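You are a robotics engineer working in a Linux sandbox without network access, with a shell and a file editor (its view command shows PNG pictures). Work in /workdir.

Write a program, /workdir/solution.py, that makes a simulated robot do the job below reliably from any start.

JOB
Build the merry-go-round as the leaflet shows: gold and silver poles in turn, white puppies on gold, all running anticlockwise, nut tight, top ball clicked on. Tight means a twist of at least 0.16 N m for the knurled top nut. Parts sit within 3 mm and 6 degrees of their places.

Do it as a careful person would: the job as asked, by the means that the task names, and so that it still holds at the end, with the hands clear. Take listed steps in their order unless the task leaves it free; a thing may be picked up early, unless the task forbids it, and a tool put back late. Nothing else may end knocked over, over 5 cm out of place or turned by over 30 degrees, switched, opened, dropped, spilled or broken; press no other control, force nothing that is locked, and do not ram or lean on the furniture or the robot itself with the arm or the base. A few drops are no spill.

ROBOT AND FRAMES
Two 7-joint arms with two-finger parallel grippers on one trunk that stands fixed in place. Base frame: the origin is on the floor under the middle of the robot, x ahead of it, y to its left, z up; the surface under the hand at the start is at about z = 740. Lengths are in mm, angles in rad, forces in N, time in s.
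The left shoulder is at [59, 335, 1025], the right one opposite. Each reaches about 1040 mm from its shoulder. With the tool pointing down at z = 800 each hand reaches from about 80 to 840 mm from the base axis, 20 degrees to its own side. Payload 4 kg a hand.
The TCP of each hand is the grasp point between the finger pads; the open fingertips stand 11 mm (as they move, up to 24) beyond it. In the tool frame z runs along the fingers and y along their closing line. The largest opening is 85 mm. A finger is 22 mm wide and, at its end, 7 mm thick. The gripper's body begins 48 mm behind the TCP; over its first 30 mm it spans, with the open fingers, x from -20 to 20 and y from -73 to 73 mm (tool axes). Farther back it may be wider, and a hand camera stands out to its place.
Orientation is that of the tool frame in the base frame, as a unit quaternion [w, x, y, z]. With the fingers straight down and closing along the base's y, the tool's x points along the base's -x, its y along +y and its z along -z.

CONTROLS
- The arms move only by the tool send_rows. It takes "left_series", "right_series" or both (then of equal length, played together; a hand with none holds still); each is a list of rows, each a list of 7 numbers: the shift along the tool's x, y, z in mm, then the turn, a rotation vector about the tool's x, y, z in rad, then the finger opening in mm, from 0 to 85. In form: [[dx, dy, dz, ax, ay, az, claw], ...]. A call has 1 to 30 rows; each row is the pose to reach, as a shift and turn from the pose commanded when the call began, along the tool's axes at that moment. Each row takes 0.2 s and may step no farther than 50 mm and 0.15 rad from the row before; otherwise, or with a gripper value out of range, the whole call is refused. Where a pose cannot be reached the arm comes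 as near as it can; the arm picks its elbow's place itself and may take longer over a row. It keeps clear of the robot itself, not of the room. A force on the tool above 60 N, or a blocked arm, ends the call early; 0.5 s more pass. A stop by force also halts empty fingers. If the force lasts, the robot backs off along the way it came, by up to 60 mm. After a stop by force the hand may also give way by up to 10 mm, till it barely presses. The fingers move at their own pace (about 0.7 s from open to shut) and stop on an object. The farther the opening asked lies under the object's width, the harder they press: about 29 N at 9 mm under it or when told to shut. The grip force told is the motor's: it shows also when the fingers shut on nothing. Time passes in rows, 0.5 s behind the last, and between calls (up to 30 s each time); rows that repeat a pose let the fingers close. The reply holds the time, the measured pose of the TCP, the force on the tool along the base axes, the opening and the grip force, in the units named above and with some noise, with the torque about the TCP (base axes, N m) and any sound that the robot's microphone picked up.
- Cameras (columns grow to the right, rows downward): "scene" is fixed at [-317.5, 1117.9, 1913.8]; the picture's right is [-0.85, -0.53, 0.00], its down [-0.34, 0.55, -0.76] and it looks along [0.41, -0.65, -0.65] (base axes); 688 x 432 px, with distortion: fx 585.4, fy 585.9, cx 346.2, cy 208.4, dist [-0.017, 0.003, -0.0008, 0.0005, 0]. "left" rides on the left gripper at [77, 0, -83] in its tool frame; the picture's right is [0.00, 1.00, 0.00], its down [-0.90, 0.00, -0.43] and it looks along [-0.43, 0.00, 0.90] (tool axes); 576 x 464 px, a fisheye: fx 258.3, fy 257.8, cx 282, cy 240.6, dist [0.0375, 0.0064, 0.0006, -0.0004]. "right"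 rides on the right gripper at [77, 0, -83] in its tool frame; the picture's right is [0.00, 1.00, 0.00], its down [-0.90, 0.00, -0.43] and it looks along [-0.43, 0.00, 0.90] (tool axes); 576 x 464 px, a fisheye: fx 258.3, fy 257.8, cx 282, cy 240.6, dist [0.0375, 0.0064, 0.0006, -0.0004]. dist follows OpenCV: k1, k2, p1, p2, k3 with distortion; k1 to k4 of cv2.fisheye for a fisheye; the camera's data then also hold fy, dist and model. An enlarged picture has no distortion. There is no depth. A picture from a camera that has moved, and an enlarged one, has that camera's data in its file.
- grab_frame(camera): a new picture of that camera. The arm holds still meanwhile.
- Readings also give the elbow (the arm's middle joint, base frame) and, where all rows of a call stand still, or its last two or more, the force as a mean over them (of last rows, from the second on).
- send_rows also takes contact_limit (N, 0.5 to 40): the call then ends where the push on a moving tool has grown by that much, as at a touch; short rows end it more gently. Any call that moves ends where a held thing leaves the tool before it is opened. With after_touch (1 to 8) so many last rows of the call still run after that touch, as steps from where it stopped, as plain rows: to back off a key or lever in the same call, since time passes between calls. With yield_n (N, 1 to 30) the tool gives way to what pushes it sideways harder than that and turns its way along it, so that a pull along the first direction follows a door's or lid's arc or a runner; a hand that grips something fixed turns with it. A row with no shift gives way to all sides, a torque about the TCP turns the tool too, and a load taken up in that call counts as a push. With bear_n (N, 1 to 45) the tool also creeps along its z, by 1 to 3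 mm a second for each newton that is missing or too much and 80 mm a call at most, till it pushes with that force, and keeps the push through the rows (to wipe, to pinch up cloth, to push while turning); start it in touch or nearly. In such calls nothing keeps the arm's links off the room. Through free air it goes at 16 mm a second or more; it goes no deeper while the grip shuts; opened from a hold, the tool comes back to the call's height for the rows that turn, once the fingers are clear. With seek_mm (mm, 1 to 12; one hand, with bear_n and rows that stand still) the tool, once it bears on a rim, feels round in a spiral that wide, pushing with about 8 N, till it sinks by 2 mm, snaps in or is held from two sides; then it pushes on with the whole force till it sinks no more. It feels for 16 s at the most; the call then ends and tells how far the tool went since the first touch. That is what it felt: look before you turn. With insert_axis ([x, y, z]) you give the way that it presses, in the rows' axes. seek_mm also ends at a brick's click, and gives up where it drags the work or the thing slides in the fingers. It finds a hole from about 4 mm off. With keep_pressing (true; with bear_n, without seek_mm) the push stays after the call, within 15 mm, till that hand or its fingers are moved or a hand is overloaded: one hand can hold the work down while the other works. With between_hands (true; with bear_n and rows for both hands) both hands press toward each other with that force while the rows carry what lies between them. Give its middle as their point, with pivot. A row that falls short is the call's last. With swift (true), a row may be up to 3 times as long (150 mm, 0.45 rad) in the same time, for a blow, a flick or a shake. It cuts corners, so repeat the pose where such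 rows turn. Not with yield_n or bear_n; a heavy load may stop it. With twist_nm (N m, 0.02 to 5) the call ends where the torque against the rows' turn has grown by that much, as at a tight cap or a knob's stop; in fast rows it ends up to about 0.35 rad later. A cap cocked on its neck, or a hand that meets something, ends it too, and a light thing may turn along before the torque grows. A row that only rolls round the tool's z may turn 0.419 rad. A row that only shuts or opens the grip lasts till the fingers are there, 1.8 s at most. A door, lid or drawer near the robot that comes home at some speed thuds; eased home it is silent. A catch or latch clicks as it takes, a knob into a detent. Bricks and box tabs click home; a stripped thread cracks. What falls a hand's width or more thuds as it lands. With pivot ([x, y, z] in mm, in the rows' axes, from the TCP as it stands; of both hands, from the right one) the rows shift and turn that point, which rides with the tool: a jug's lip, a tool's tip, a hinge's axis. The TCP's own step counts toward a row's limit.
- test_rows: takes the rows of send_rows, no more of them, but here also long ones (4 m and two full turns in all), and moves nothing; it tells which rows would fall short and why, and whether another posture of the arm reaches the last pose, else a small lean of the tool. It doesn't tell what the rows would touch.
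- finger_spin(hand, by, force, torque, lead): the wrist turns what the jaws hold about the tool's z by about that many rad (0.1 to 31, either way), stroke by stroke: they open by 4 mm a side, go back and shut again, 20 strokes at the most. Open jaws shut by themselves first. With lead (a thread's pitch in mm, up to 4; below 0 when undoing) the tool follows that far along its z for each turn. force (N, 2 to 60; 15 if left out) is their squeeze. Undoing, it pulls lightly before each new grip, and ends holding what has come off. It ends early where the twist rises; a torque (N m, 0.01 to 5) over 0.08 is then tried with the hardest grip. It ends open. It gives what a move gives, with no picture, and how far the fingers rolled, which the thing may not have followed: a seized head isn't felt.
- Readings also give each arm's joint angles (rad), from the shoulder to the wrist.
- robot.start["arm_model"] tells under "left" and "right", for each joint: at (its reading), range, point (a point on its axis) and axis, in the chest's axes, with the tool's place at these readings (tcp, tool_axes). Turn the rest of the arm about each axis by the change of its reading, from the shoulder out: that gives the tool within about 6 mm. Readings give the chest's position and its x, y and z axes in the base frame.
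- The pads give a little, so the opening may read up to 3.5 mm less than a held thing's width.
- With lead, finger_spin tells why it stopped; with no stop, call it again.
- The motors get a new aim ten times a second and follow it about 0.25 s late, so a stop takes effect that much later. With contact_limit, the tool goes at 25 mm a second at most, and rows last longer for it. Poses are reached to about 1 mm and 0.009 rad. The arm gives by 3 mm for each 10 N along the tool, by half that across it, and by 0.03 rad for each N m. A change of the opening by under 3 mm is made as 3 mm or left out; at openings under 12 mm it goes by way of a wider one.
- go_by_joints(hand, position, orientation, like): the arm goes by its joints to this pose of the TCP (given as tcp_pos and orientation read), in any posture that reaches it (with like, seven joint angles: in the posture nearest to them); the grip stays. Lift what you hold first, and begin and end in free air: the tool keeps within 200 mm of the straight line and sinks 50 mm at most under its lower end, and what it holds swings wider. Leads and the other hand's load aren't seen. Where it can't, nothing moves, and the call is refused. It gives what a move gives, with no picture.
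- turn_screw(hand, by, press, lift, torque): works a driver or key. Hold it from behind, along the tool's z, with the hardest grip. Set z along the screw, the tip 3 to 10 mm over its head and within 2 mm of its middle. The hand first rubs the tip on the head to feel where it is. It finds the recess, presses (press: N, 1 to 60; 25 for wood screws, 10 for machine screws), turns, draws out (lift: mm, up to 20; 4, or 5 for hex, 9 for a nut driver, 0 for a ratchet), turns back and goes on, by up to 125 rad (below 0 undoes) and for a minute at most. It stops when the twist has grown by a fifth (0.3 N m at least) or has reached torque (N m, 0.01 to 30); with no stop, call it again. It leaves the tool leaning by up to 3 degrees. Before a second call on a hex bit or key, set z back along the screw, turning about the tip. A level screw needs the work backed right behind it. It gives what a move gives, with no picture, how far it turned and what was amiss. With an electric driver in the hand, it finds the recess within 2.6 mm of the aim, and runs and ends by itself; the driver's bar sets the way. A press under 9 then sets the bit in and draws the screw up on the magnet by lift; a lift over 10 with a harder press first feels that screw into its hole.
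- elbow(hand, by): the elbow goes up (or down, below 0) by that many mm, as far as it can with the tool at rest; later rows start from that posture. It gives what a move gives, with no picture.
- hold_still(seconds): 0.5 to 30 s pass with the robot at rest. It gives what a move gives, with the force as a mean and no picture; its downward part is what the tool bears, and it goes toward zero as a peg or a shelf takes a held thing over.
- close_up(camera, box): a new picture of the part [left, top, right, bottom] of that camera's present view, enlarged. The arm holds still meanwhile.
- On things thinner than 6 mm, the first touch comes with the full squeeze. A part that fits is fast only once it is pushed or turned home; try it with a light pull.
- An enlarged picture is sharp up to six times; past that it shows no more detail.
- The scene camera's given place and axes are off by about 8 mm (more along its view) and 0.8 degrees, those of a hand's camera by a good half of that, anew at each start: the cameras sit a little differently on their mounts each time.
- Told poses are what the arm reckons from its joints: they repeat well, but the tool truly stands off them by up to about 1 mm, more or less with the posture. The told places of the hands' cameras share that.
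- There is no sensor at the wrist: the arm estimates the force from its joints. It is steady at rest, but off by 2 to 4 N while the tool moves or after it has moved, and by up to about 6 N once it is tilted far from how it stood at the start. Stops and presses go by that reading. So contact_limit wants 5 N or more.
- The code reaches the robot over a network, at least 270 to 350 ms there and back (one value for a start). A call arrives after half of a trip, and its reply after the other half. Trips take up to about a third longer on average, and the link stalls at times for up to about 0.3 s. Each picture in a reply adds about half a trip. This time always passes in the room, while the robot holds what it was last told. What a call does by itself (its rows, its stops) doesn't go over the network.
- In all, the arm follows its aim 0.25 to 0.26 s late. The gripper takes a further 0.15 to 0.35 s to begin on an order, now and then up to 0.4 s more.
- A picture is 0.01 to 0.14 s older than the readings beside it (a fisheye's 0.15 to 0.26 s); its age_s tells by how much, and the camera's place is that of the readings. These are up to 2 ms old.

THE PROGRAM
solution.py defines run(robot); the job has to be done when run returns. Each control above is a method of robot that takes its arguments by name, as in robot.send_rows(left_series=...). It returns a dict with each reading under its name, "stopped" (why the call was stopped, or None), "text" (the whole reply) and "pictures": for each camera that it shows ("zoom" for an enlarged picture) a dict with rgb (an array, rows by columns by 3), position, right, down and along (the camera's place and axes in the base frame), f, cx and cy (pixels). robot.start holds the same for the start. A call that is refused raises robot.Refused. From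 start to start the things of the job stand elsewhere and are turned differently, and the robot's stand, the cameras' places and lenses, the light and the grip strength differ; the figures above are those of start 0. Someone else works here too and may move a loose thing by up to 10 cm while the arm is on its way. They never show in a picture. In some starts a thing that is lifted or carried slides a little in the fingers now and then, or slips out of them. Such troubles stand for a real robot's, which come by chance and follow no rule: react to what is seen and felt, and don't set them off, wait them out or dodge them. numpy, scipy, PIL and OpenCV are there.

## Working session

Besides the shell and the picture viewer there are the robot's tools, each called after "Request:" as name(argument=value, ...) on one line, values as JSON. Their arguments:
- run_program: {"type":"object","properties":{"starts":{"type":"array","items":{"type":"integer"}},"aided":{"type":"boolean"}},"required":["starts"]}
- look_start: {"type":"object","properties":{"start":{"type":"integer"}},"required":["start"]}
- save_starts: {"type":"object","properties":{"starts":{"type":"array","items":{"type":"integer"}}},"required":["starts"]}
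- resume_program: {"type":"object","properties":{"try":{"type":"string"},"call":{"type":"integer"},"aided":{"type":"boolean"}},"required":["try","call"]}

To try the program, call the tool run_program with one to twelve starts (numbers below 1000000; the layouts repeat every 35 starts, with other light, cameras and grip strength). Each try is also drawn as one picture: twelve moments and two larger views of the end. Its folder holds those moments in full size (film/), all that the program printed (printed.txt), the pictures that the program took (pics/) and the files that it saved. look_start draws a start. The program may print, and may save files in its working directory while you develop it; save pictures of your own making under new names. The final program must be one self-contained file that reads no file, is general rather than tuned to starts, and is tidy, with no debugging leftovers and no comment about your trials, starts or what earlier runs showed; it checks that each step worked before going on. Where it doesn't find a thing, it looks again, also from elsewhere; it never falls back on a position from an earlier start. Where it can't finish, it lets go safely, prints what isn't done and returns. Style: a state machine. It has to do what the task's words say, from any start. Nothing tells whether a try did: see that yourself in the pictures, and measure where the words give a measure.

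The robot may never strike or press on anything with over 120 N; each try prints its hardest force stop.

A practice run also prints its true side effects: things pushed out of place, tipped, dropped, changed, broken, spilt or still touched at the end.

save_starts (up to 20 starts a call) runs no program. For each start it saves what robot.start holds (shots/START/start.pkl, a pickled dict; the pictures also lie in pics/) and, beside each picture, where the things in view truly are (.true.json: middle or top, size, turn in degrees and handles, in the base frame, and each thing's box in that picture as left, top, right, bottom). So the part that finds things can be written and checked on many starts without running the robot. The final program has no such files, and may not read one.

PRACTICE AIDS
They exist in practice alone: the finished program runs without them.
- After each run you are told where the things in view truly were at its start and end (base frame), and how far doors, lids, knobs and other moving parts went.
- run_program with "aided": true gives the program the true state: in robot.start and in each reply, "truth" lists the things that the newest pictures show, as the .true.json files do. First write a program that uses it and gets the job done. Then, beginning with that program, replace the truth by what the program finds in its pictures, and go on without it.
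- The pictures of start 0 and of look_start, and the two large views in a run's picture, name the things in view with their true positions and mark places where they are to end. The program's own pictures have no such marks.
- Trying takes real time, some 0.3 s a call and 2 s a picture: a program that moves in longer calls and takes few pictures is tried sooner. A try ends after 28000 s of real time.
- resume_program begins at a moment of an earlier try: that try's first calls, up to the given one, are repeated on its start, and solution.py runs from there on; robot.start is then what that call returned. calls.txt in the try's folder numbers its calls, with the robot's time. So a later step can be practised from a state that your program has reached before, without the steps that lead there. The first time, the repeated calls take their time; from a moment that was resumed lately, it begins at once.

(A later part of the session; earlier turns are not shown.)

```bash
cd /workdir/dev/src; sed -n 30,78p 15_arm.py; cat 30_vision.py
```

```text
    return (palm.at(pose(R=turn(Z, np.pi / 2))) + wrist + block(12, 21, -123, -82, spacing=4).at(pose([-37, 0, 0]))
            + block(18, 17, -30, -4, spacing=5).at(LENS) + prism([(37, -128), (37, -113), (70, -98), (70, -113)], 12, spacing=6)
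            + block(24, 47, -176, -128, spacing=8).at(pose([59, 0, 0])))


@functools.cache
def gripper(opening):
    """The whole hand in the tool frame, at an opening in whole mm."""
    pad, tip = opening / 2, fingertip(opening)
    knuckle = (55 + 7 * opening / 85, -63 - 24 * opening / 85)
    finger = (block(11, 3.75, tip - 37.5, tip, spacing=2.5).at(pose([0, pad + 3.75, 0]))
              + block(9, 3, tip - 40, tip - 5, spacing=3).at(pose([0, pad + 10, 0]))
              + bar((13.2, -77), (pad + 7.5, tip - 45), 19.5, 6.5, 4)
              + bar((pad + 25.5, tip - 51), knuckle, 13.5, 6.5, 4)
              + bar((pad + 9, tip - 44), (pad + 25.5, tip - 51), 13.5, 6, 5)
              + bar((30, -83), knuckle, 13.5, 6.5, 6))
    return gripper_body() + finger + finger.at(pose(R=turn(Z, np.pi)))


class Arm:
    """The kinematics of one arm, from the robot's own model of it."""
    SWIVELS = np.radians(np.arange(-84, 85, 7.0))

    def __init__(self, model, chest):
        self.rest, (self.low, self.high) = np.array(model['at']), np.array(model['range']).T
        self.points, self.axes = carry(chest, model['point']), unit(model['axis']) @ chest[:3, :3].T
        self.tool = chest @ pose(model['tcp'], orthonormal(np.transpose(model['tool_axes'])))
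        self.shoulder, elbow, wrist = self.points[1::2]
        self.side = np.sign(self.shoulder[1])
        self.columns = np.array([self.shoulder, self.shoulder * [1, -1, 1], chest[:3, 3]])[:, :2]
        self.upper, self.lower, self.hand = np.linalg.norm(np.diff([self.shoulder, elbow, wrist, self.tool[:3, 3]], axis=0), axis=1)
        rough = self.chain(unit(elbow - self.shoulder)[None], unit(wrist - elbow)[None], self.tool)
        self.signs = np.sign((rough[0, 1:-1] * self.axes).sum(1))
        rough[0, 1:-1] = self.axes * self.signs[:, None]
        self.rest_twists = self.twists(rough)[0]

    @staticmethod
    def chain(upper, lower, tool):
        first = unit(np.cross(Z, upper))
        first *= np.where(first[:, 1:2] < 0, -1, 1)
        return np.stack(np.broadcast_arrays(Y, Z, first, upper, unit(np.cross(upper, lower)), lower,
                                            unit(np.cross(lower, tool[:3, 2])), tool[:3, 2], tool[:3, 1]), 1)

    @staticmethod
    def twists(chain):
        before, axis, after = chain[:, :-2], chain[:, 1:-1], chain[:, 2:]
        return np.arctan2((np.cross(before, after) * axis).sum(-1), (before * after).sum(-1))

    def forward(self, angles):
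# ---------------------------------------------------------------- seeing

def chroma(rgb):
    """Redness, blueness and brightness, as logarithms."""
    red, green, blue = np.moveaxis(np.log(rgb.astype(np.float32) + 6), -1, 0)
    return np.stack([red - green, blue - green, green], -1)


def table_colour(rgb):
    """The chroma of the green cutting mat, against which all colours are judged."""
    values = chroma(cv2.blur(rgb, (3, 3))).reshape(-1, 3)
    middle = np.array([-0.32, -0.15])
    for reach in (0.18, 0.1, 0.06):
        middle = np.median(values[np.linalg.norm(values[:, :2] - middle[:2], axis=1) < reach], axis=0)
    return middle


def ramp(values, nothing, full):
    return np.clip((values - nothing) / (full - nothing), 0, 1)


def pixels(picture, local):
    """Where points of the camera's frame lie in its picture."""
    side, depth = local[..., :2], local[..., 2:]
    if picture.get('model') == 'fisheye':
        radius = np.maximum(np.linalg.norm(side, axis=-1, keepdims=True), 1e-6)
        angle = np.arctan2(radius, depth)
        side = side / radius * angle * np.polyval([*picture['dist'][::-1], 1], angle ** 2)
    else:
        side = side / np.maximum(depth, 1e-3)
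    return side * [picture['f'], picture.get('fy', picture['f'])] + [picture['cx'], picture['cy']]


def in_frame(picture, local, border=3):
    spot = pixels(picture, local)
    inside = (spot > border) & (spot < np.array(picture['rgb'].shape[1::-1]) - border)
    return inside.all(-1) & (unit(local)[..., 2] > 0.5)


class View:
    """A picture of a hand's camera, with the pose that the hand had."""

    def __init__(self, picture, hand):
        self.picture, self.hand = picture, hand
        axes = orthonormal(np.column_stack([picture['right'], picture['down'], picture['along']]))
        self.tool = pose(hand.T[:3, 3], axes @ LENS[:3, :3].T)
        self.screens = hand.bodies(self.tool)
        self.blurs = {}

    @property
    def eye(self):
        return carry(self.tool, self.hand.lens[:3, 3])

    def local(self, points):
        return carry(inverse(self.tool @ self.hand.lens), points)

    def grain(self, point):
        """The size of a pixel at this point, in mm."""
        return np.linalg.norm(point - self.eye) / self.picture['f']

    def frames(self, points):
        return in_frame(self.picture, self.local(points))

    def sees(self, points, solids):
        seen = self.frames(points)
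        for shape, T in self.screens + solids:
            if seen.any():
                back = inverse(T)
                seen[seen] = ~shape.hides(carry(back, points[seen]), carry(back, self.eye))
        return seen

    def sample(self, image, points):
        spot = pixels(self.picture, self.local(points)).astype(np.float32)
        return cv2.remap(image, spot[..., 0], spot[..., 1], cv2.INTER_LINEAR, borderMode=cv2.BORDER_REPLICATE)

    def tones(self, blur):
        """The blurred picture on a scale where equal steps stand out equally."""
        blur = round(2 * blur) / 2
        if blur not in self.blurs:
            scale = 120 / np.exp(self.hand.green[2])
            self.blurs[blur] = cv2.GaussianBlur(np.sqrt(self.picture['rgb'].astype(np.float32) * np.float32(scale) + 8), (0, 0), blur)
        return self.blurs[blur]

    def noise(self):
        """The slope that the tones have where there is no edge."""
        tones = self.tones(1)
        return np.median(np.linalg.norm(tones[2::4, ::4] - tones[:-2:4, ::4], axis=2)) / 2

    def colours(self):
        """For each colour, how well each pixel matches it."""
        rgb = cv2.GaussianBlur(self.picture['rgb'], (0, 0), 0.6 if self.picture['f'] < 400 else 1.2)
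        red, blue, light = np.moveaxis((chroma(rgb) - self.hand.green).astype(np.float32), -1, 0)
        maps = {RED: ramp(red, 0.75, 0.95) * ramp(blue + 0.2 * red, -0.12, 0.05),
                TEAL: ramp(blue - 0.35 * red, 0.06, 0.13) * ramp(red, 0.22, 0.1) * ramp(light, -0.9, -0.6),
                GOLD: np.maximum(ramp(blue + 0.75 * red, -0.05, -0.2) * ramp(blue, -0.25, -0.4),
                                 ramp(blue + 1.5 * red, 0.5, 0.38) * ramp(blue, -0.02, -0.1) * ramp(light, 0.3, 0.45)),
                WHITE: ramp(red, 0.15, 0.24) * ramp(red, 0.58, 0.47) * ramp(blue, -0.12, -0.02) * ramp(light, 0.1, 0.35),
                BROWN: ramp(red - 0.5 * blue, 0.76, 0.9) * ramp(blue + 0.2 * red, 0.0, -0.1),
                WOOD: ramp(red, 0.36, 0.46) * ramp(red, 0.95, 0.8) * ramp(blue, -0.02, -0.1) * ramp(blue, -0.6, -0.45),
                GREEN: ramp(np.hypot(red, 1.5 * blue), 0.24, 0.14)}
        return maps | {colour + STRIPED: np.maximum(maps[colour], maps[WHITE]) for colour in (RED, TEAL)}

    def unexplained(self, colour, solids):
        """Where the picture shows this colour and none of the known things accounts for it."""
        known = np.zeros(self.picture['rgb'].shape[:2], np.uint8)
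        for shape, T in solids:
            own = shape.colours % STRIPED == colour % STRIPED
            if colour == WHITE or colour >= STRIPED:
                own |= (shape.colours == WHITE) | (shape.colours >= STRIPED) | (shape is SILVER_POLE.shape)
            points = carry(T, shape.skin[own, 0])
            points = points[in_frame(self.picture, self.local(points), -20)]
            reach = int(np.clip(shape.radius / 30, 2, 8) / self.grain(T[:3, 3]) + 1.5)
            for spot in pixels(self.picture, self.local(points)).round().astype(int).tolist():
                cv2.circle(known, spot, reach, 1, -1)
        return self.colours[colour] * (1 - known)

    def contour(self, shape, T, solids, most):
        """The edge points of a shape that this view shows, in the shape's frame."""
        points, across, outer = shape.contour(carry(inverse(T), self.eye), most, lambda points: self.frames(carry(T, points)))
        seen = self.sees(carry(T, points), solids)
        return points[seen], across[seen], outer[seen]

    def edges(self, points, across, reach):
        """How far along `across` the nearest clear edge lies from each point, and how clear it is."""
        grain = self.grain(points.mean(0))
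        reach = max(reach, 1.5 * grain)
        steps = np.linspace(-1.5 * reach, 1.5 * reach, 2 * int(min(3 * reach / grain, 40)) + 3)
        blur = max(1.0, (steps[1] - steps[0]) / grain)
        tones = self.sample(self.tones(blur), points[:, None] + steps[:, None] * across[:, None])
        slope = np.linalg.norm(np.gradient(tones, axis=1), axis=2) * blur * grain / (steps[1] - steps[0])
        left, middle, right = slope[:, :-2], slope[:, 1:-1], slope[:, 2:]
        merit = np.where((middle >= left) & (middle > right), np.sqrt(middle) * np.exp(-0.5 * (steps[1:-1] / reach) ** 2), 0)
        best = np.arange(len(points)), merit.argmax(1)
        nudge = (left[best] - right[best]) / (2 * (left[best] - 2 * middle[best] + right[best]) - 1e-9)
        return (steps[1:-1][best[1]] + np.clip(nudge, -1, 1) * (steps[1] - steps[0]),
                ramp(middle[best] - 3 * self.noise, 0, 0.22) * (merit[best] > 0))


def likeness(view, shape, T, shifts, solids, pace):
    """How much the view looks like the shape at each of these shifts from T, and how much of it is in view."""
    eye = carry(inverse(T), view.eye)
    inside, colours, share = shape.face(eye, 90, lambda points: view.frames(carry(T, points)))
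    seen = view.sees(carry(T, inside), solids)
    share *= seen.sum() / max(len(seen), 1)
    rim, across, outer = view.contour(shape, T, solids, 90) if share > 0.1 else ([], [], [])
    if len(rim) < 12:
        return np.zeros(len(shifts)), 0.0
    inside, colours = carry(T, inside[seen])[None] + shifts[:, None], colours[seen]
    rim, across = carry(T, rim)[None] + shifts[:, None], across @ T[:3, :3].T
    grain = view.grain(T[:3, 3])
    blur = max(1.0, 0.5 * pace / grain)

    def step(way):
        ahead, behind = (view.sample(view.tones(blur), rim + sign * blur * grain * way) for sign in (1, -1))
        return ramp(np.linalg.norm(ahead - behind, axis=-1), 0.1, 1.2)

    def match(colour):
        def mean(colour_map):
            return view.sample(view.colours[colour_map], inside[:, colours == colour]).mean(1)
        if colour < STRIPED:
            return mean(colour)
        return ramp(mean(colour), 0, 0.7) * ramp(mean(colour - STRIPED), -0.03, 0.1) * ramp(mean(WHITE), -0.02, 0.2)

    sharp = (step(across) - 0.7 * step(np.cross(across, unit(view.eye - T[:3, 3])))).mean(1)
    tints = [(match(colour), np.sqrt(count)) for colour, count in Counter(colours).items() if colour != PLAIN and count > 2]
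    if not tints:
        return 2 * sharp * (1 - view.sample(view.colours[GOLD], inside).mean(1)), share
    tint = np.exp(np.average([np.log(share + 0.03) for share, _ in tints], 0, [weight for _, weight in tints]))
    main = Counter(colours[colours != PLAIN]).most_common(1)[0][0]
    spill = 0.0
    if outer.any():
        spill = view.sample(view.colours[main], rim[:, outer] + (2.5 * grain + 0.6 * pace) * across[outer]).mean(1)
    return tint * (1 - 0.8 * spill) ** 2 * (0.5 + np.maximum(sharp, 0)), share


def scan(views, shape, starts, reach, pace, solids):
    """The likeliest pose among level shifts of the given poses, with its likeness."""
    steps = np.arange(-round(reach / pace), round(reach / pace) + 1) * pace
    shifts = np.array([(x, y, 0.0) for x in steps for y in steps])
    best = (-1.0, starts[0])
    for T in starts:
        scores, shares = zip(*[likeness(view, shape, T, shifts, solids, pace) for view in views])
        total = np.array(shares) @ np.array(scores) / max(sum(shares), 0.6)
        if total.max() > best[0]:
            best = (float(total.max()), shifted(T, shifts[total.argmax()]))
    return best


def robust_step(rows, gaps, weights, scale, stiffness, pull):
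    """The step that closes the gaps best, heeding outliers ever less, against springs to the start."""
    step = np.zeros(rows.shape[1])
    for k in range(8):
        heed = weights / (1 + ((gaps - rows @ step) / (0.15 + 0.3 * scale * 0.7 ** k)) ** 2)
        step = np.linalg.solve(rows.T @ (rows * heed[:, None]) + np.diag(stiffness), rows.T @ (heed * gaps) - stiffness * pull)
    return step


def narrowing(reach, least):
    return [*np.geomspace(max(reach, least), least, 2 + int(3 * np.log(max(reach / least, 1)))), least]


Fit = namedtuple('Fit', 'T quality')
FAIR, GOOD, SURE = 0.5, 0.75, 0.9


def share_found(across, gap, clear, grain):
    """The share of a shape's edges that the picture shows; edges of a rare direction count for more."""
    alike = ((across @ across.T) ** 8).mean(1)
    return float(np.average((clear > 0.1) & (np.abs(gap) < 0.3 + grain), weights=1 / (alike + 0.08)))


def fit(views, shape, T, doubt, solids, reach=2.5, axes=np.eye(3), pivot=None):
    """Lays the shape's edges on those of the pictures.

    `doubt` tells how far T may be off along and about the three axes. The quality is the share of
    edges that were found, in the view that fits worst.
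    """
    pivot = shape.middle if pivot is None else pivot
    stiffness, moved = 1 / np.array([*doubt, 0.2]) ** 2, np.zeros(7)
    for k, scale in enumerate(narrowing(reach, 0.5)):
        if k % 3 == 0:
            contours = [(view, *view.contour(shape, T, solids, 320)[:2]) for view in views]
            contours = [contour for contour in contours if len(contour[1]) > 25]
            if not contours:
                return Fit(T, 0.0)
        centre, rows, gaps, weights, found = carry(T, pivot), [], [], [], []
        for view, points, across in contours:
            points, across = carry(T, points), across @ T[:3, :3].T
            gap, clear = view.edges(points, across, scale)
            grain = view.grain(centre)
            rows.append(np.c_[across @ axes, np.cross(points - centre, across) @ axes, np.ones(len(gap))])
            gaps.append(gap - moved[6])
            weights.append(clear * 25 / (0.1 + grain) ** 2 / max(len(gap), 150))
            found.append((across, gap, clear, grain))
        step = robust_step(np.vstack(rows), np.concatenate(gaps), np.concatenate(weights), scale, stiffness, moved)
        moved += step
        swing = turn(axes @ step[3:6], 1)
        T = pose(centre + axes @ step[:3] - swing @ centre, swing) @ T
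    return Fit(T, min(share_found(*edges) for edges in found))


def calibrate(views, shape, T, solids):
    """Corrects the place of the hand's camera from views from all sides of one thing, whose height is known."""
    hand = views[0].hand
    stiffness = 1 / np.array([50, 50, 0.01, 0.3] + [10] * 3 + [0.03] * 3 + [0.3, 1]) ** 2
    apparent = []
    for view in views:
        rough = scan([view], shape, [T], 15, 1.5, solids)[1]
        rough = scan([view], shape, [rough], 3, 1, solids)[1]
        apparent.append(fit([view], shape, rough, [3, 3, 3, 0.01, 0.01, 0.03], solids).T)
    for scale in (1.5, 2, 1.5, 1, 0.7, 0.5, 0.5):
        rows, gaps, weights, found = [], [], [], []
        for view, seeming in zip(views, apparent):
            local, across, _ = view.contour(shape, seeming, solids, 320)
            if len(local) < 40:
                return Fit(T, 0.0)
            points, across = carry(seeming, local), across @ seeming[:3, :3].T
            gap, clear = view.edges(points, across, scale)
            camera, grain = (view.tool @ hand.lens)[:3, :3], view.grain(T[:3, 3])
            rows.append(np.c_[across, np.cross(points - T[:3, 3], across)[:, 2], -across @ camera,
                              -np.cross(points - view.eye, across) @ camera, np.ones(len(gap)), np.full(len(gap), grain)])
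            gaps.append(gap + ((points - carry(T, local)) * across).sum(1))
            weights.append(clear)
            found.append(share_found(across, gap, clear, grain))
        step = robust_step(np.vstack(rows), np.concatenate(gaps), np.concatenate(weights),
                           scale if apparent[0] is T else 30, stiffness, 0)
        T = pose(T[:3, 3] + step[:3], turn(Z, step[3]) @ T[:3, :3])
        hand.lens = hand.lens @ pose(step[4:7], turn(step[7:10], 1))
        apparent = [T] * len(views)
    return Fit(T, float(min(found)))
```

```bash
cd /workdir/dev/src; cat 50_hand.py 55_find.py
```

```text
# ---------------------------------------------------------------- hands

SWING_ROOM, ABOVE_ALL = 22.0, 1165.0


class Stuck(Exception):
    """A step could not be carried out as planned."""


class Scene:
    """What is known of the things on the table."""

    def __init__(self):
        self.things, self.hands, self.table, self.snapped = [], [], None, False

    def solids(self, but=()):
        return [(thing.shape, thing.T) for thing in self.things if thing.T is not None and thing not in but]

    def riders(self, carrier):
        return [thing for thing in self.things if thing.rides_on(carrier)]

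    def within_reach(self, point):
        return any(np.linalg.norm((point - hand.arm.shoulder)[:2]) < 740 for hand in self.hands)

    def inside_table(self, point):
        return cv2.pointPolygonTest(self.table, (float(point[0]), float(point[1])), True)

    def floor(self, points, but=()):
        """The height at which a thing would come to lie under each of these points."""
        decks = [thing.T[2, 3] + thing.kind.deck(*np.moveaxis(carry(inverse(thing.T), points)[..., :2], -1, 0))
                 for thing in self.things if thing.kind.deck and thing.T is not None and thing not in but]
        return np.max([np.full(points.shape[:-1], TABLE), *decks], axis=0)

    def floors(self, place, reach, but):
        """The heights that the floor has within this reach of the place."""
        heights = self.floor(place + reach * np.array([0 * X, X, -X, Y, -Y]), but)
        return [height for k, height in enumerate(heights) if (np.abs(heights[:k] - height) > 6).all()]

    def spare_places(self, but):
        """Free places on the table, the roomiest and handiest first."""
        taken = np.concatenate([carry(T, shape.skin[::5, 0]) for shape, T in self.solids(but)])[:, :2]
        places = [np.array([x, y, TABLE]) for x in range(240, 680, 20) for y in range(-540, 541, 20)]
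        merit = {tuple(place): min(np.linalg.norm(taken - place[:2], axis=1).min(), 2 * self.inside_table(place), 110)
                 - 0.1 * np.hypot(place[0] - 430, abs(place[1]) - 200) for place in places}
        while places:
            best = max(places, key=lambda place: merit[tuple(place)])
            yield best
            places = [place for place in places if np.linalg.norm(place - best) > 70 and merit[tuple(place)] > 20]

    def clearance(self, points, margins, but=()):
        """The least distance of the points from the table and the things, beyond their margins."""
        least = (points[:, 2] - TABLE - margins).min()
        low, high = points.min(0), points.max(0)
        for shape, T in self.solids(but):
            middle = carry(T, shape.middle)
            if np.linalg.norm(middle - np.clip(middle, low, high)) < shape.radius + 30:
                local = carry(inverse(T), points)
                near = (np.abs(local - shape.middle) < shape.half + 30 + margins[:, None]).all(1)
                if near.any():
                    least = min(least, (shape.distance(local[near]) - margins[near]).min())
        return min(least, 30)


def between(start, end, share):
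    swing = rotvec(start[:3, :3].T @ end[:3, :3])
    return pose(start[:3, 3] + share * (end[:3, 3] - start[:3, 3]), start[:3, :3] @ turn(swing, share))


def steps_between(start, end, length, angle):
    return max(1, int(np.ceil(max(np.linalg.norm(end[:3, 3] - start[:3, 3]) / length,
                                  np.linalg.norm(rotvec(start[:3, :3].T @ end[:3, :3])) / angle))))


def raised(T, level):
    return shifted(T, Z * max(0.0, level - T[2, 3]))


class Hand:
    """One arm with its gripper and camera. It holds `load`, whose pose in the tool frame is `grip`."""

    def __init__(self, robot, side, scene):
        self.robot, self.side, self.scene = robot, side, scene
        start = robot.start
        self.arm = Arm(start['arm_model'][side], pose(start['chest position'], orthonormal(np.transpose(start['chest axes']))))
        self.fisheye = start['pictures'][side]
        self.green = table_colour(self.fisheye['rgb'])
        self.lens, self.claw, self.load, self.grip, self.held_width = LENS, 85.0, None, None, 0.0
        self.lost, self.dice = False, np.random.default_rng(0)
        self.read(start)

    def read(self, reply):
        w, x, y, z = reply[self.side + '_orientation']
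        self.T = pose(reply[self.side + '_tcp_pos'], Rotation.from_quat([x, y, z, w]).as_matrix())
        self.angles = np.array(reply[self.side + '_joint angles'])
        self.width, self.force = reply[self.side + '_width'], np.array(reply[self.side + '_contact_force'])
        self.scene.snapped |= 'snap' in str(reply.get('heard'))
        if self.load and (self.width < self.held_width - 2.5 or 'left the tool' in (reply['stopped'] or '')):
            self.lost = True
            raise Stuck(f'the {self.unload().kind.name} slipped out of the fingers')
        return reply

    def unload(self):
        """Takes note that the load is no longer held, and gives it."""
        part, self.load = self.load, None
        part.put(self.T @ self.grip)
        return part

    def row(self, T):
        step = inverse(self.T) @ T
        return [*step[:3, 3].tolist(), *rotvec(step[:3, :3]).tolist(), float(self.claw)]

    def send(self, rows, **options):
        return self.read(self.robot.send_rows(**{self.side + '_series': rows}, **options))

    def glide(self, goal, step=45.0, settle=2, **options):
        """Moves the tool straight to the goal; tells why it stopped short, if it did."""
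        while True:
            count = steps_between(self.T, goal, step, 0.14)
            rows = [self.row(between(self.T, goal, k / count)) for k in range(1, count + 1)]
            last = count + settle <= 30
            stopped = self.send(rows + rows[-1:] * settle if last else rows[:25], **options)['stopped']
            if stopped or last:
                return stopped

    def set_claw(self, opening):
        self.claw = float(np.clip(opening, 0, 85))
        self.send([self.row(self.T)] * 2)

    def open_by(self, gap):
        self.set_claw(max(self.width, 6) + gap)

    def press_home(self):
        """Pushes down ever harder, till what is under the fingers snaps in."""
        rest, top = self.force[2], self.T[2, 3]
        while not self.scene.snapped and self.force[2] - rest < 48 and top - self.T[2, 3] < 14:
            self.send([self.row(shifted(self.T, -1.5 * Z))] * 2)

    def reaches(self, poses):
        return 'short' not in self.robot.test_rows(**{self.side + '_series': [self.row(T) for T in poses]})['text']

    def bodies(self, T):
        held = [(self.load.shape, T @ self.grip)] if self.load else []
        return [(gripper(round(min(self.width, 85))), T)] + held

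    def room(self, T, joints=None, but=()):
        """How far the hand, its load and its forearm would be from everything else."""
        points = np.concatenate([carry(place, shape.skin[::3, 0]) for shape, place in self.bodies(T)])
        margins = np.zeros(len(points))
        if joints is not None:
            points = np.concatenate([points, np.linspace(joints[1], joints[2], 12)])
            margins = np.concatenate([margins, np.full(12, 48.0)])
        other = next(hand for hand in self.scene.hands if hand is not self)
        corners = [other.arm.shoulder - 250 * Z, *other.arm.forward(other.angles)[1], other.T[:3, 3]]
        limbs = np.concatenate([np.linspace(start, end, 6) for start, end in itertools.pairwise(corners)])
        apart = np.linalg.norm(points[::10, None] - limbs, axis=2).min() - 110
        return min(apart, self.scene.clearance(points, margins, but))

    def line_room(self, start, end, but=()):
        count = steps_between(start, end, 12, 0.1)
        return min(self.room(between(start, end, k / count), but=but) for k in range(1, count + 1))

    def swing_is_free(self, first, last):
        count = int(np.abs(last - first).max() / 0.06) + 2
        path = [self.arm.forward(angles) for angles in np.linspace(first, last, count)]
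        places = np.array([T[:3, 3] for T, _ in path])
        if (np.linalg.norm(places - np.linspace(places[0], places[-1], count), axis=1).max() > 170
                or places[:, 2].min() < min(places[0, 2], places[-1, 2]) - 40):
            return False
        return all(self.room(T, joints) > SWING_ROOM for T, joints in path)

    def swing(self, goal, angles, splits=2):
        """Goes by the joints to the goal; in halves, if the robot finds no way at one go."""
        x, y, z, w = Rotation.from_matrix(goal[:3, :3]).as_quat().tolist()
        try:
            self.read(self.robot.go_by_joints(hand=self.side, position=goal[:3, 3].tolist(), orientation=[w, x, y, z],
                                              like=angles.tolist()))
        except self.robot.Refused:
            if not splits:
                raise Stuck(f'the {self.side} arm finds no way') from None
            halfway = (self.angles + angles) / 2
            self.swing(self.arm.forward(halfway)[0], halfway, splits - 1)
            self.swing(goal, angles, splits - 1)

    def unflip(self):
        """Leaves a posture with the wrist bent backward; only rows take the wrist through its straight position."""
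        bends = [np.r_[self.angles[:4], 0, bend, self.angles[6]] for bend in np.linspace(-0.4, 0.6, 11)]
        self.swing(self.arm.forward(bends[0])[0], bends[0])
        self.send([self.row(self.arm.forward(angles)[0]) for angles in bends])
        if self.angles[5] < 0:
            raise Stuck(f'the {self.side} wrist stays bent backward')

    def rise(self, least, step):
        """Goes straight up by this much or more, till the hand and its load are in the clear."""
        height = least
        while height < 230 and self.room(shifted(self.T, Z * height)) < 9:
            height += 10
        while height > 10 and not np.isfinite(self.arm.posture([shifted(self.T, Z * height)])[1]):
            height -= 10
        if self.glide(shifted(self.T, Z * height), step):
            raise Stuck(f'the {self.side} hand is caught')

    def gates(self, T, then=()):
        """For ever higher levels, a pose over T up to there that the arm can get to from T in a straight line.

        Where the arm is too short for that, the pose is drawn in toward the shoulder.
        """
        least, gate = min(2, self.room(T) - 1), T
        inward = unit((self.arm.shoulder - T[:3, 3]) * [1, 1, 0])
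        for level in np.arange(780, 1240, 30):
            for back in (0, 40, 90) if level > T[2, 3] else ():
                higher = shifted(raised(T, level), back * inward)
                if np.isfinite(self.arm.posture([higher, T, *then])[1]):
                    if self.line_room(T if back else gate, higher) > least:
                        gate = higher
                    break
            yield gate

    def route(self, first, last, detours):
        """Postures that lead freely from the first to the last, straight or by way of one more; or None."""
        if self.swing_is_free(first, last):
            return [last]
        steepest = max(-0.5, *(self.arm.forward(angles)[0][2, 2] + 0.1 for angles in (first, last)))
        for spread in np.linspace(0.1, 0.5, detours):
            via = (first + last) / 2 + spread * self.dice.normal(size=7) * [1, 1, 0.6, 1, 0.6, 1, 0]
            T, joints = self.arm.forward(via)
            if ((via > self.arm.low + 0.15) & (via < self.arm.high - 0.15)).all() and T[2, 2] < steepest and joints[1, 2] > 1080:
                if self.room(T, joints) > 28 and self.swing_is_free(first, via) and self.swing_is_free(via, last):
                    return [via, last]
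        return None

    def travel(self, goal, then=()):
        """Takes the tool through free air to the goal, in a posture from which it can go on to `then`.

        It takes the lowest free way; far above all things, the choice of the way may be left to the robot.
        """
        angles, strain = self.arm.posture([goal, *then], self.angles)
        if not np.isfinite(strain):
            raise Stuck(f'the {self.side} arm does not reach there')
        margin = min(10, self.room(self.T) - 1, self.room(goal) - 1)
        if (np.abs(angles - self.angles).max() < 0.8 and self.line_room(self.T, goal) > margin
                and self.reaches([goal, *then])):
            return self.arrive(goal)
        tried = None
        for detours in (0, 25):
            for start, end in zip(self.gates(self.T), self.gates(goal, then)):
                if tried == (start[2, 3], end[2, 3]) or min(self.room(start), self.room(end)) < SWING_ROOM:
                    continue
                tried = start[2, 3], end[2, 3]
                last = self.arm.posture([end, goal, *then], self.angles)[0]
                if not self.route(self.arm.nearest(start, self.angles), last, detours):
                    continue
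                if start[2, 3] > self.T[2, 3]:
                    self.glide(start, settle=0)
                route = self.route(self.angles, last, 4 * detours)
                if route:
                    for via in route[:-1]:
                        self.swing(self.arm.forward(via)[0], via)
                    self.swing(end, last)
                    return self.arrive(goal)
        if min(start[2, 3], end[2, 3]) < ABOVE_ALL:
            raise Stuck(f'the {self.side} arm has no free way')
        self.glide(start, settle=0)
        if self.angles[5] < 0:
            self.unflip()
            return self.travel(goal, then)
        self.swing(end, self.arm.posture([end, goal, *then], self.angles)[0], 0)
        return self.arrive(goal)

    def arrive(self, goal):
        stopped = self.glide(goal)
        if stopped or np.linalg.norm(self.T[:3, 3] - goal[:3, 3]) > 4:
            raise Stuck(f'the {self.side} arm did not arrive: {stopped}')

    def survey(self):
        return View(self.robot.grab_frame(camera=self.side)['pictures'][self.side], self)

    def look(self, point, radius):
        """An enlarged picture of the ball of this radius round the point."""
        local = carry(inverse(self.T @ self.lens), point)
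        size = np.array(self.fisheye['rgb'].shape[1::-1])
        half = np.clip(self.fisheye['f'] * radius / np.linalg.norm(local), 48, 200)
        middle = np.clip(pixels(self.fisheye, local), half, size - half)
        box = np.round([*(middle - half), *(middle + half)]).astype(int).tolist()
        return View(self.robot.close_up(camera=self.side, box=box)['pictures']['zoom'], self)
# ---------------------------------------------------------------- finding

def grid(pace):
    return np.meshgrid(np.arange(100, 1000, pace), np.arange(-700, 700, pace), indexing='ij')


def best_views(views, point, count):
    """The views that look down on the point most steeply."""
    usable = [view for view in views if view.sees(point[None], [])[0]]
    return sorted(usable, key=lambda view: np.linalg.norm((view.eye - point)[:2]))[:count]


def mosaic(views, points, colour, solids):
    """How much of a colour the views agree to see at these points, apart from that of known things."""
    votes, looks = np.zeros(points.shape[:-1]), np.full(points.shape[:-1], 0.02)
    for view in views:
        heed = view.frames(points) * unit(view.eye - points)[..., 2] ** 8
        votes += heed * view.sample(view.unexplained(colour, solids), points)
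        looks += heed
    return votes / looks


def table_outline(views):
    """The corners of the rectangle that the green mat fills."""
    x, y = grid(8)
    green = mosaic(views, np.stack([x, y, np.full(x.shape, TABLE)], -1), GREEN, []) > 0.6
    green = cv2.morphologyEx(green.astype(np.uint8), cv2.MORPH_OPEN, np.ones((3, 3))) > 0
    return cv2.boxPoints(cv2.minAreaRect(np.float32(np.c_[x[green], y[green]])))


def blobs(views, kind, scene, but, level):
    """Places on the table where the kind's colour stands out in a patch of about its size, the clearest first."""
    size = np.sort(kind.shape.half)[1]
    pace = np.clip(size / 4, 3, 12)
    x, y = grid(pace)
    floor = scene.floor(np.stack([x, y, np.full(x.shape, TABLE)], -1), but) if level is None else np.full(x.shape, level)
    points = np.stack([x, y, floor + min(kind.shape.middle[2] + kind.shape.half[2], 25)], -1)
    seen = mosaic(views, points, kind.colour, scene.solids(but))
    patch = cv2.GaussianBlur(seen, (0, 0), 0.5 * size / pace) - 0.8 * cv2.GaussianBlur(seen, (0, 0), 1.3 * size / pace)
    peaks = (patch == cv2.dilate(patch, np.ones((5, 5)))) & (patch > 0.03)
    peaks = [(height, place) for height, place in zip(patch[peaks], points[peaks])
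             if scene.inside_table(place) > 0 and (size > 50 or scene.within_reach(place))]
    peaks.sort(key=lambda peak: -peak[0])
    return [place for height, place in peaks[:8 if size < 50 else 3] if height > 0.25 * peaks[0][0]]


def resting(shape, rests, place, floors):
    """The poses in which a thing may rest on one of these floors with its middle over the place."""
    return [shifted(rest, [*(place - carry(rest, shape.middle))[:2], floor]) for rest in rests for floor in floors]


def sightings(views, thing, scene, but, level=None):
    """Poses in which the thing may lie, on this level if it is known, the likeliest first with their likeness."""
    shape, solids = thing.shape, scene.solids(but)
    size = np.sort(shape.half)[1]
    pace, found = np.clip(size / 8, 2, 8), []
    for place in blobs(views, thing.kind, scene, but, level):
        near = best_views(views, place, 3 if size < 50 else 5)
        for floor in (scene.floors(place, 20, but) if level is None else [level]) if near else ():
            start = scan(near, shape, resting(shape, thing.kind.usual_rests, place, [floor]), max(0.7 * size, 12), pace, solids)[1]
            T, quality = fit(near, shape, start, [5, 5, 3, 0.005, 0.005, 0.1], solids, 1.5 * pace)
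            T = raised(T, start[2, 3])
            borne = level is not None or np.abs(scene.floors(carry(T, shape.middle), 6, but) - floor).min() < 7
            if borne and (size > 50 or scene.clearance(carry(T, shape.skin[:, 0]), np.zeros(len(shape.skin)), but) > -7):
                found.append((scan(near, shape, [T], 2, 2, solids)[0] * (0.5 + 0.5 * quality), T))
    return sorted(found, key=lambda sighting: -sighting[0])


def presence(views, thing, scene):
    """How much the views look as if the thing were where it is thought to be."""
    if thing.T is None:
        return 0.0
    near = best_views(views, thing.middle, 3)
    return scan(near, thing.shape, [thing.T], 2, 2, scene.solids(scene.riders(thing)))[0] if near else 1.0


def find(views, things, scene, level=None):
    """Puts things where pictures from high above show them, the clearest first; a pose known so far is favoured."""
    but, options = [rider for thing in things for rider in scene.riders(thing)], []
    taken = {twin: twin.middle[:2] for twin in scene.things
             if twin not in but and twin.T is not None and any(twin.kind is thing.kind for thing in things)}
    for thing in things:
        poses = [(1.5 * presence(views, thing, scene) + 0.08, thing.T)] if thing.T is not None else []
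        for likeness, T in poses + [sighting for sighting in sightings(views, thing, scene, but, level) if sighting[0] > 0.04]:
            place = carry(T, thing.shape.middle)[:2]
            options.append((likeness * 0.4 ** sum(np.linalg.norm(place - miss[:2]) < 15 for miss in thing.misses), thing, T, place))
    for _, thing, T, place in sorted(options, key=lambda option: -option[0]):
        if thing not in taken and all(np.linalg.norm(place - other) > 18 for other in taken.values()):
            taken[thing] = place
            if thing.T is None or not np.allclose(T, thing.T):
                thing.put(T)


def about(T, point, R):
    """The pose T, turned by R about a point of its own frame."""
    centre = carry(T, point)
    return pose(centre - R @ centre, R) @ T


def best_of(fits):
    return max(fits, key=lambda found: found.quality)


def with_neck(views, T, solids):
    """The fit of the top ball whose globe is about where T has it; its neck is sought where red shows beside that."""
    ways = [z * Z + np.sqrt(1 - z * z) * flat(2.4 * k) for k, z in enumerate(steps(-1, 1, 0.005))]
    starts = [about(T, GLOBE, least_turn(T[:3, 2], way)) for way in ways]
    necks, merit = np.array([carry(start, NECK.skin[::3, 0]) for start in starts]), 0
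    for view in views:
        beside = np.linalg.norm(np.cross(carry(T, GLOBE) - view.eye, unit(necks - view.eye)), axis=-1) > 14
        merit += (beside * view.sample(view.unexplained(RED, solids) + view.colours[RED] - 1, necks)).sum(1)
    return best_of(fit(views, BALL.shape, starts[k], [1, 1, 1, 0.2, 0.2, 0.2], solids, 3, pivot=GLOBE) for k in np.argsort(-merit)[:3])


def measured(views, thing, scene):
    """The pose of a loose thing from close views; it is first sought as it lay, then in any pose near there."""
    shape, solids = thing.shape, scene.solids(scene.riders(thing))

    def rated(T, lean, reach):
        T, quality = fit(views, shape, T, [3, 3, 3, lean, lean, 0.1], solids, reach)
        return Fit(T, quality * float(ramp(scan(views, shape, [T], 1, 1, solids)[0], 0.05, 0.2)))

    def settled(start):
        free = rated(rated(start, 0.001, 3).T, 0.15, 2.5)
        if thing.kind is BALL:
            return rated(with_neck(views, free.T, solids).T, 0.15, 1.5)
        slope = angle_between(free.T[:3, 2], Z)
        rest = min((angle_between(rest[:3, 2], Z) for rest in thing.kind.rests), key=lambda angle: abs(angle - slope))
        if abs(rest - slope) > 0.12 or thing.kind in (GOLD_POLE, SILVER_POLE):
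            return free
        level = rated(about(free.T, shape.middle, turn(unit(np.cross(Z, free.T[:3, 2])), rest - slope)), 0.001, 1.5)
        return level if level.quality > free.quality - 0.05 else free

    best = settled(thing.T)
    if best.quality < SURE:
        turns = [about(thing.T, shape.middle, turn(Z, angle)) for angle in (0, 0.12, -0.12, np.pi)]
        best = best_of([best] + [settled(scan(views, shape, starts, 6, 1, solids)[1]) for starts in (turns[:1], turns[1:])])
    if best.quality < GOOD + 0.05:
        starts = resting(shape, thing.kind.rests, thing.middle, scene.floors(thing.middle, 12, [thing]))
        starts += [about(shifted(starts[0], 8 * Z), shape.middle, turn(flat(angle), lean))
                   for angle in np.arange(8) * np.pi / 4 for lean in (0.2, 0.45)]
        ranked = sorted((scan(views, shape, [T], 16, 2, solids) for T in starts), key=lambda found: -found[0])
        best = best_of([best] + [settled(T) for _, T in ranked[:5]])
    return best


def located(views, shape, starts, reach, doubt, solids, **options):
    """The pose of a part of the merry-go-round, which lies near one of the starts, most likely the first."""
    return best_of(fit(views, shape, T, doubt, solids, 3, **options)
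                   for T in (starts[0], scan(views, shape, starts, reach, 1, solids)[1]))


def leanings(upright):
    """Poses that a pole may have within the play of its socket, the upright one first."""
    return [upright] + [about(upright, 5 * Z, turn(upright[:3, :3] @ [a, b, 0], 0.03))
                        for a, b in itertools.product(range(-2, 3), repeat=2) if a or b]


def in_fingers(view, shape, grip, pivot, solids):
    """The pose of a held part, which may have slid down and swung between the pads; the ball may also have rolled."""
    closing, expected = view.tool[:3, 1], view.tool @ grip
    level = unit(np.cross(closing, Z))
    axes = np.column_stack([level, closing, np.cross(level, closing)])

    def settled(sag, swing, roll, loose):
        start = about(shifted(expected, -sag * Z), pivot, turn(closing, swing) @ turn(level, roll))
        T, quality = fit([view], shape, start, [0.4, 0.8, 0.6 * loose, 0.01 + abs(roll) / 4, 0.015 * loose, 0.01], solids, 1 + loose / 2, axes, pivot)
        return Fit(T, quality - 0.03 * (loose > 1) - 0.3 * np.hypot(swing, roll))

    best = settled(0, 0, 0, 1)
    swings = (0,) if best.quality > GOOD else (0, 0.07, -0.07, 0.16, -0.16)
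    rolls = (0, 0.2, -0.2) if shape is BALL.shape else (0,)
    return best_of([best] + [settled(*slip, 3) for slip in itertools.product((0, 2.5, 5, 7.5, 10), swings, rolls)])
```

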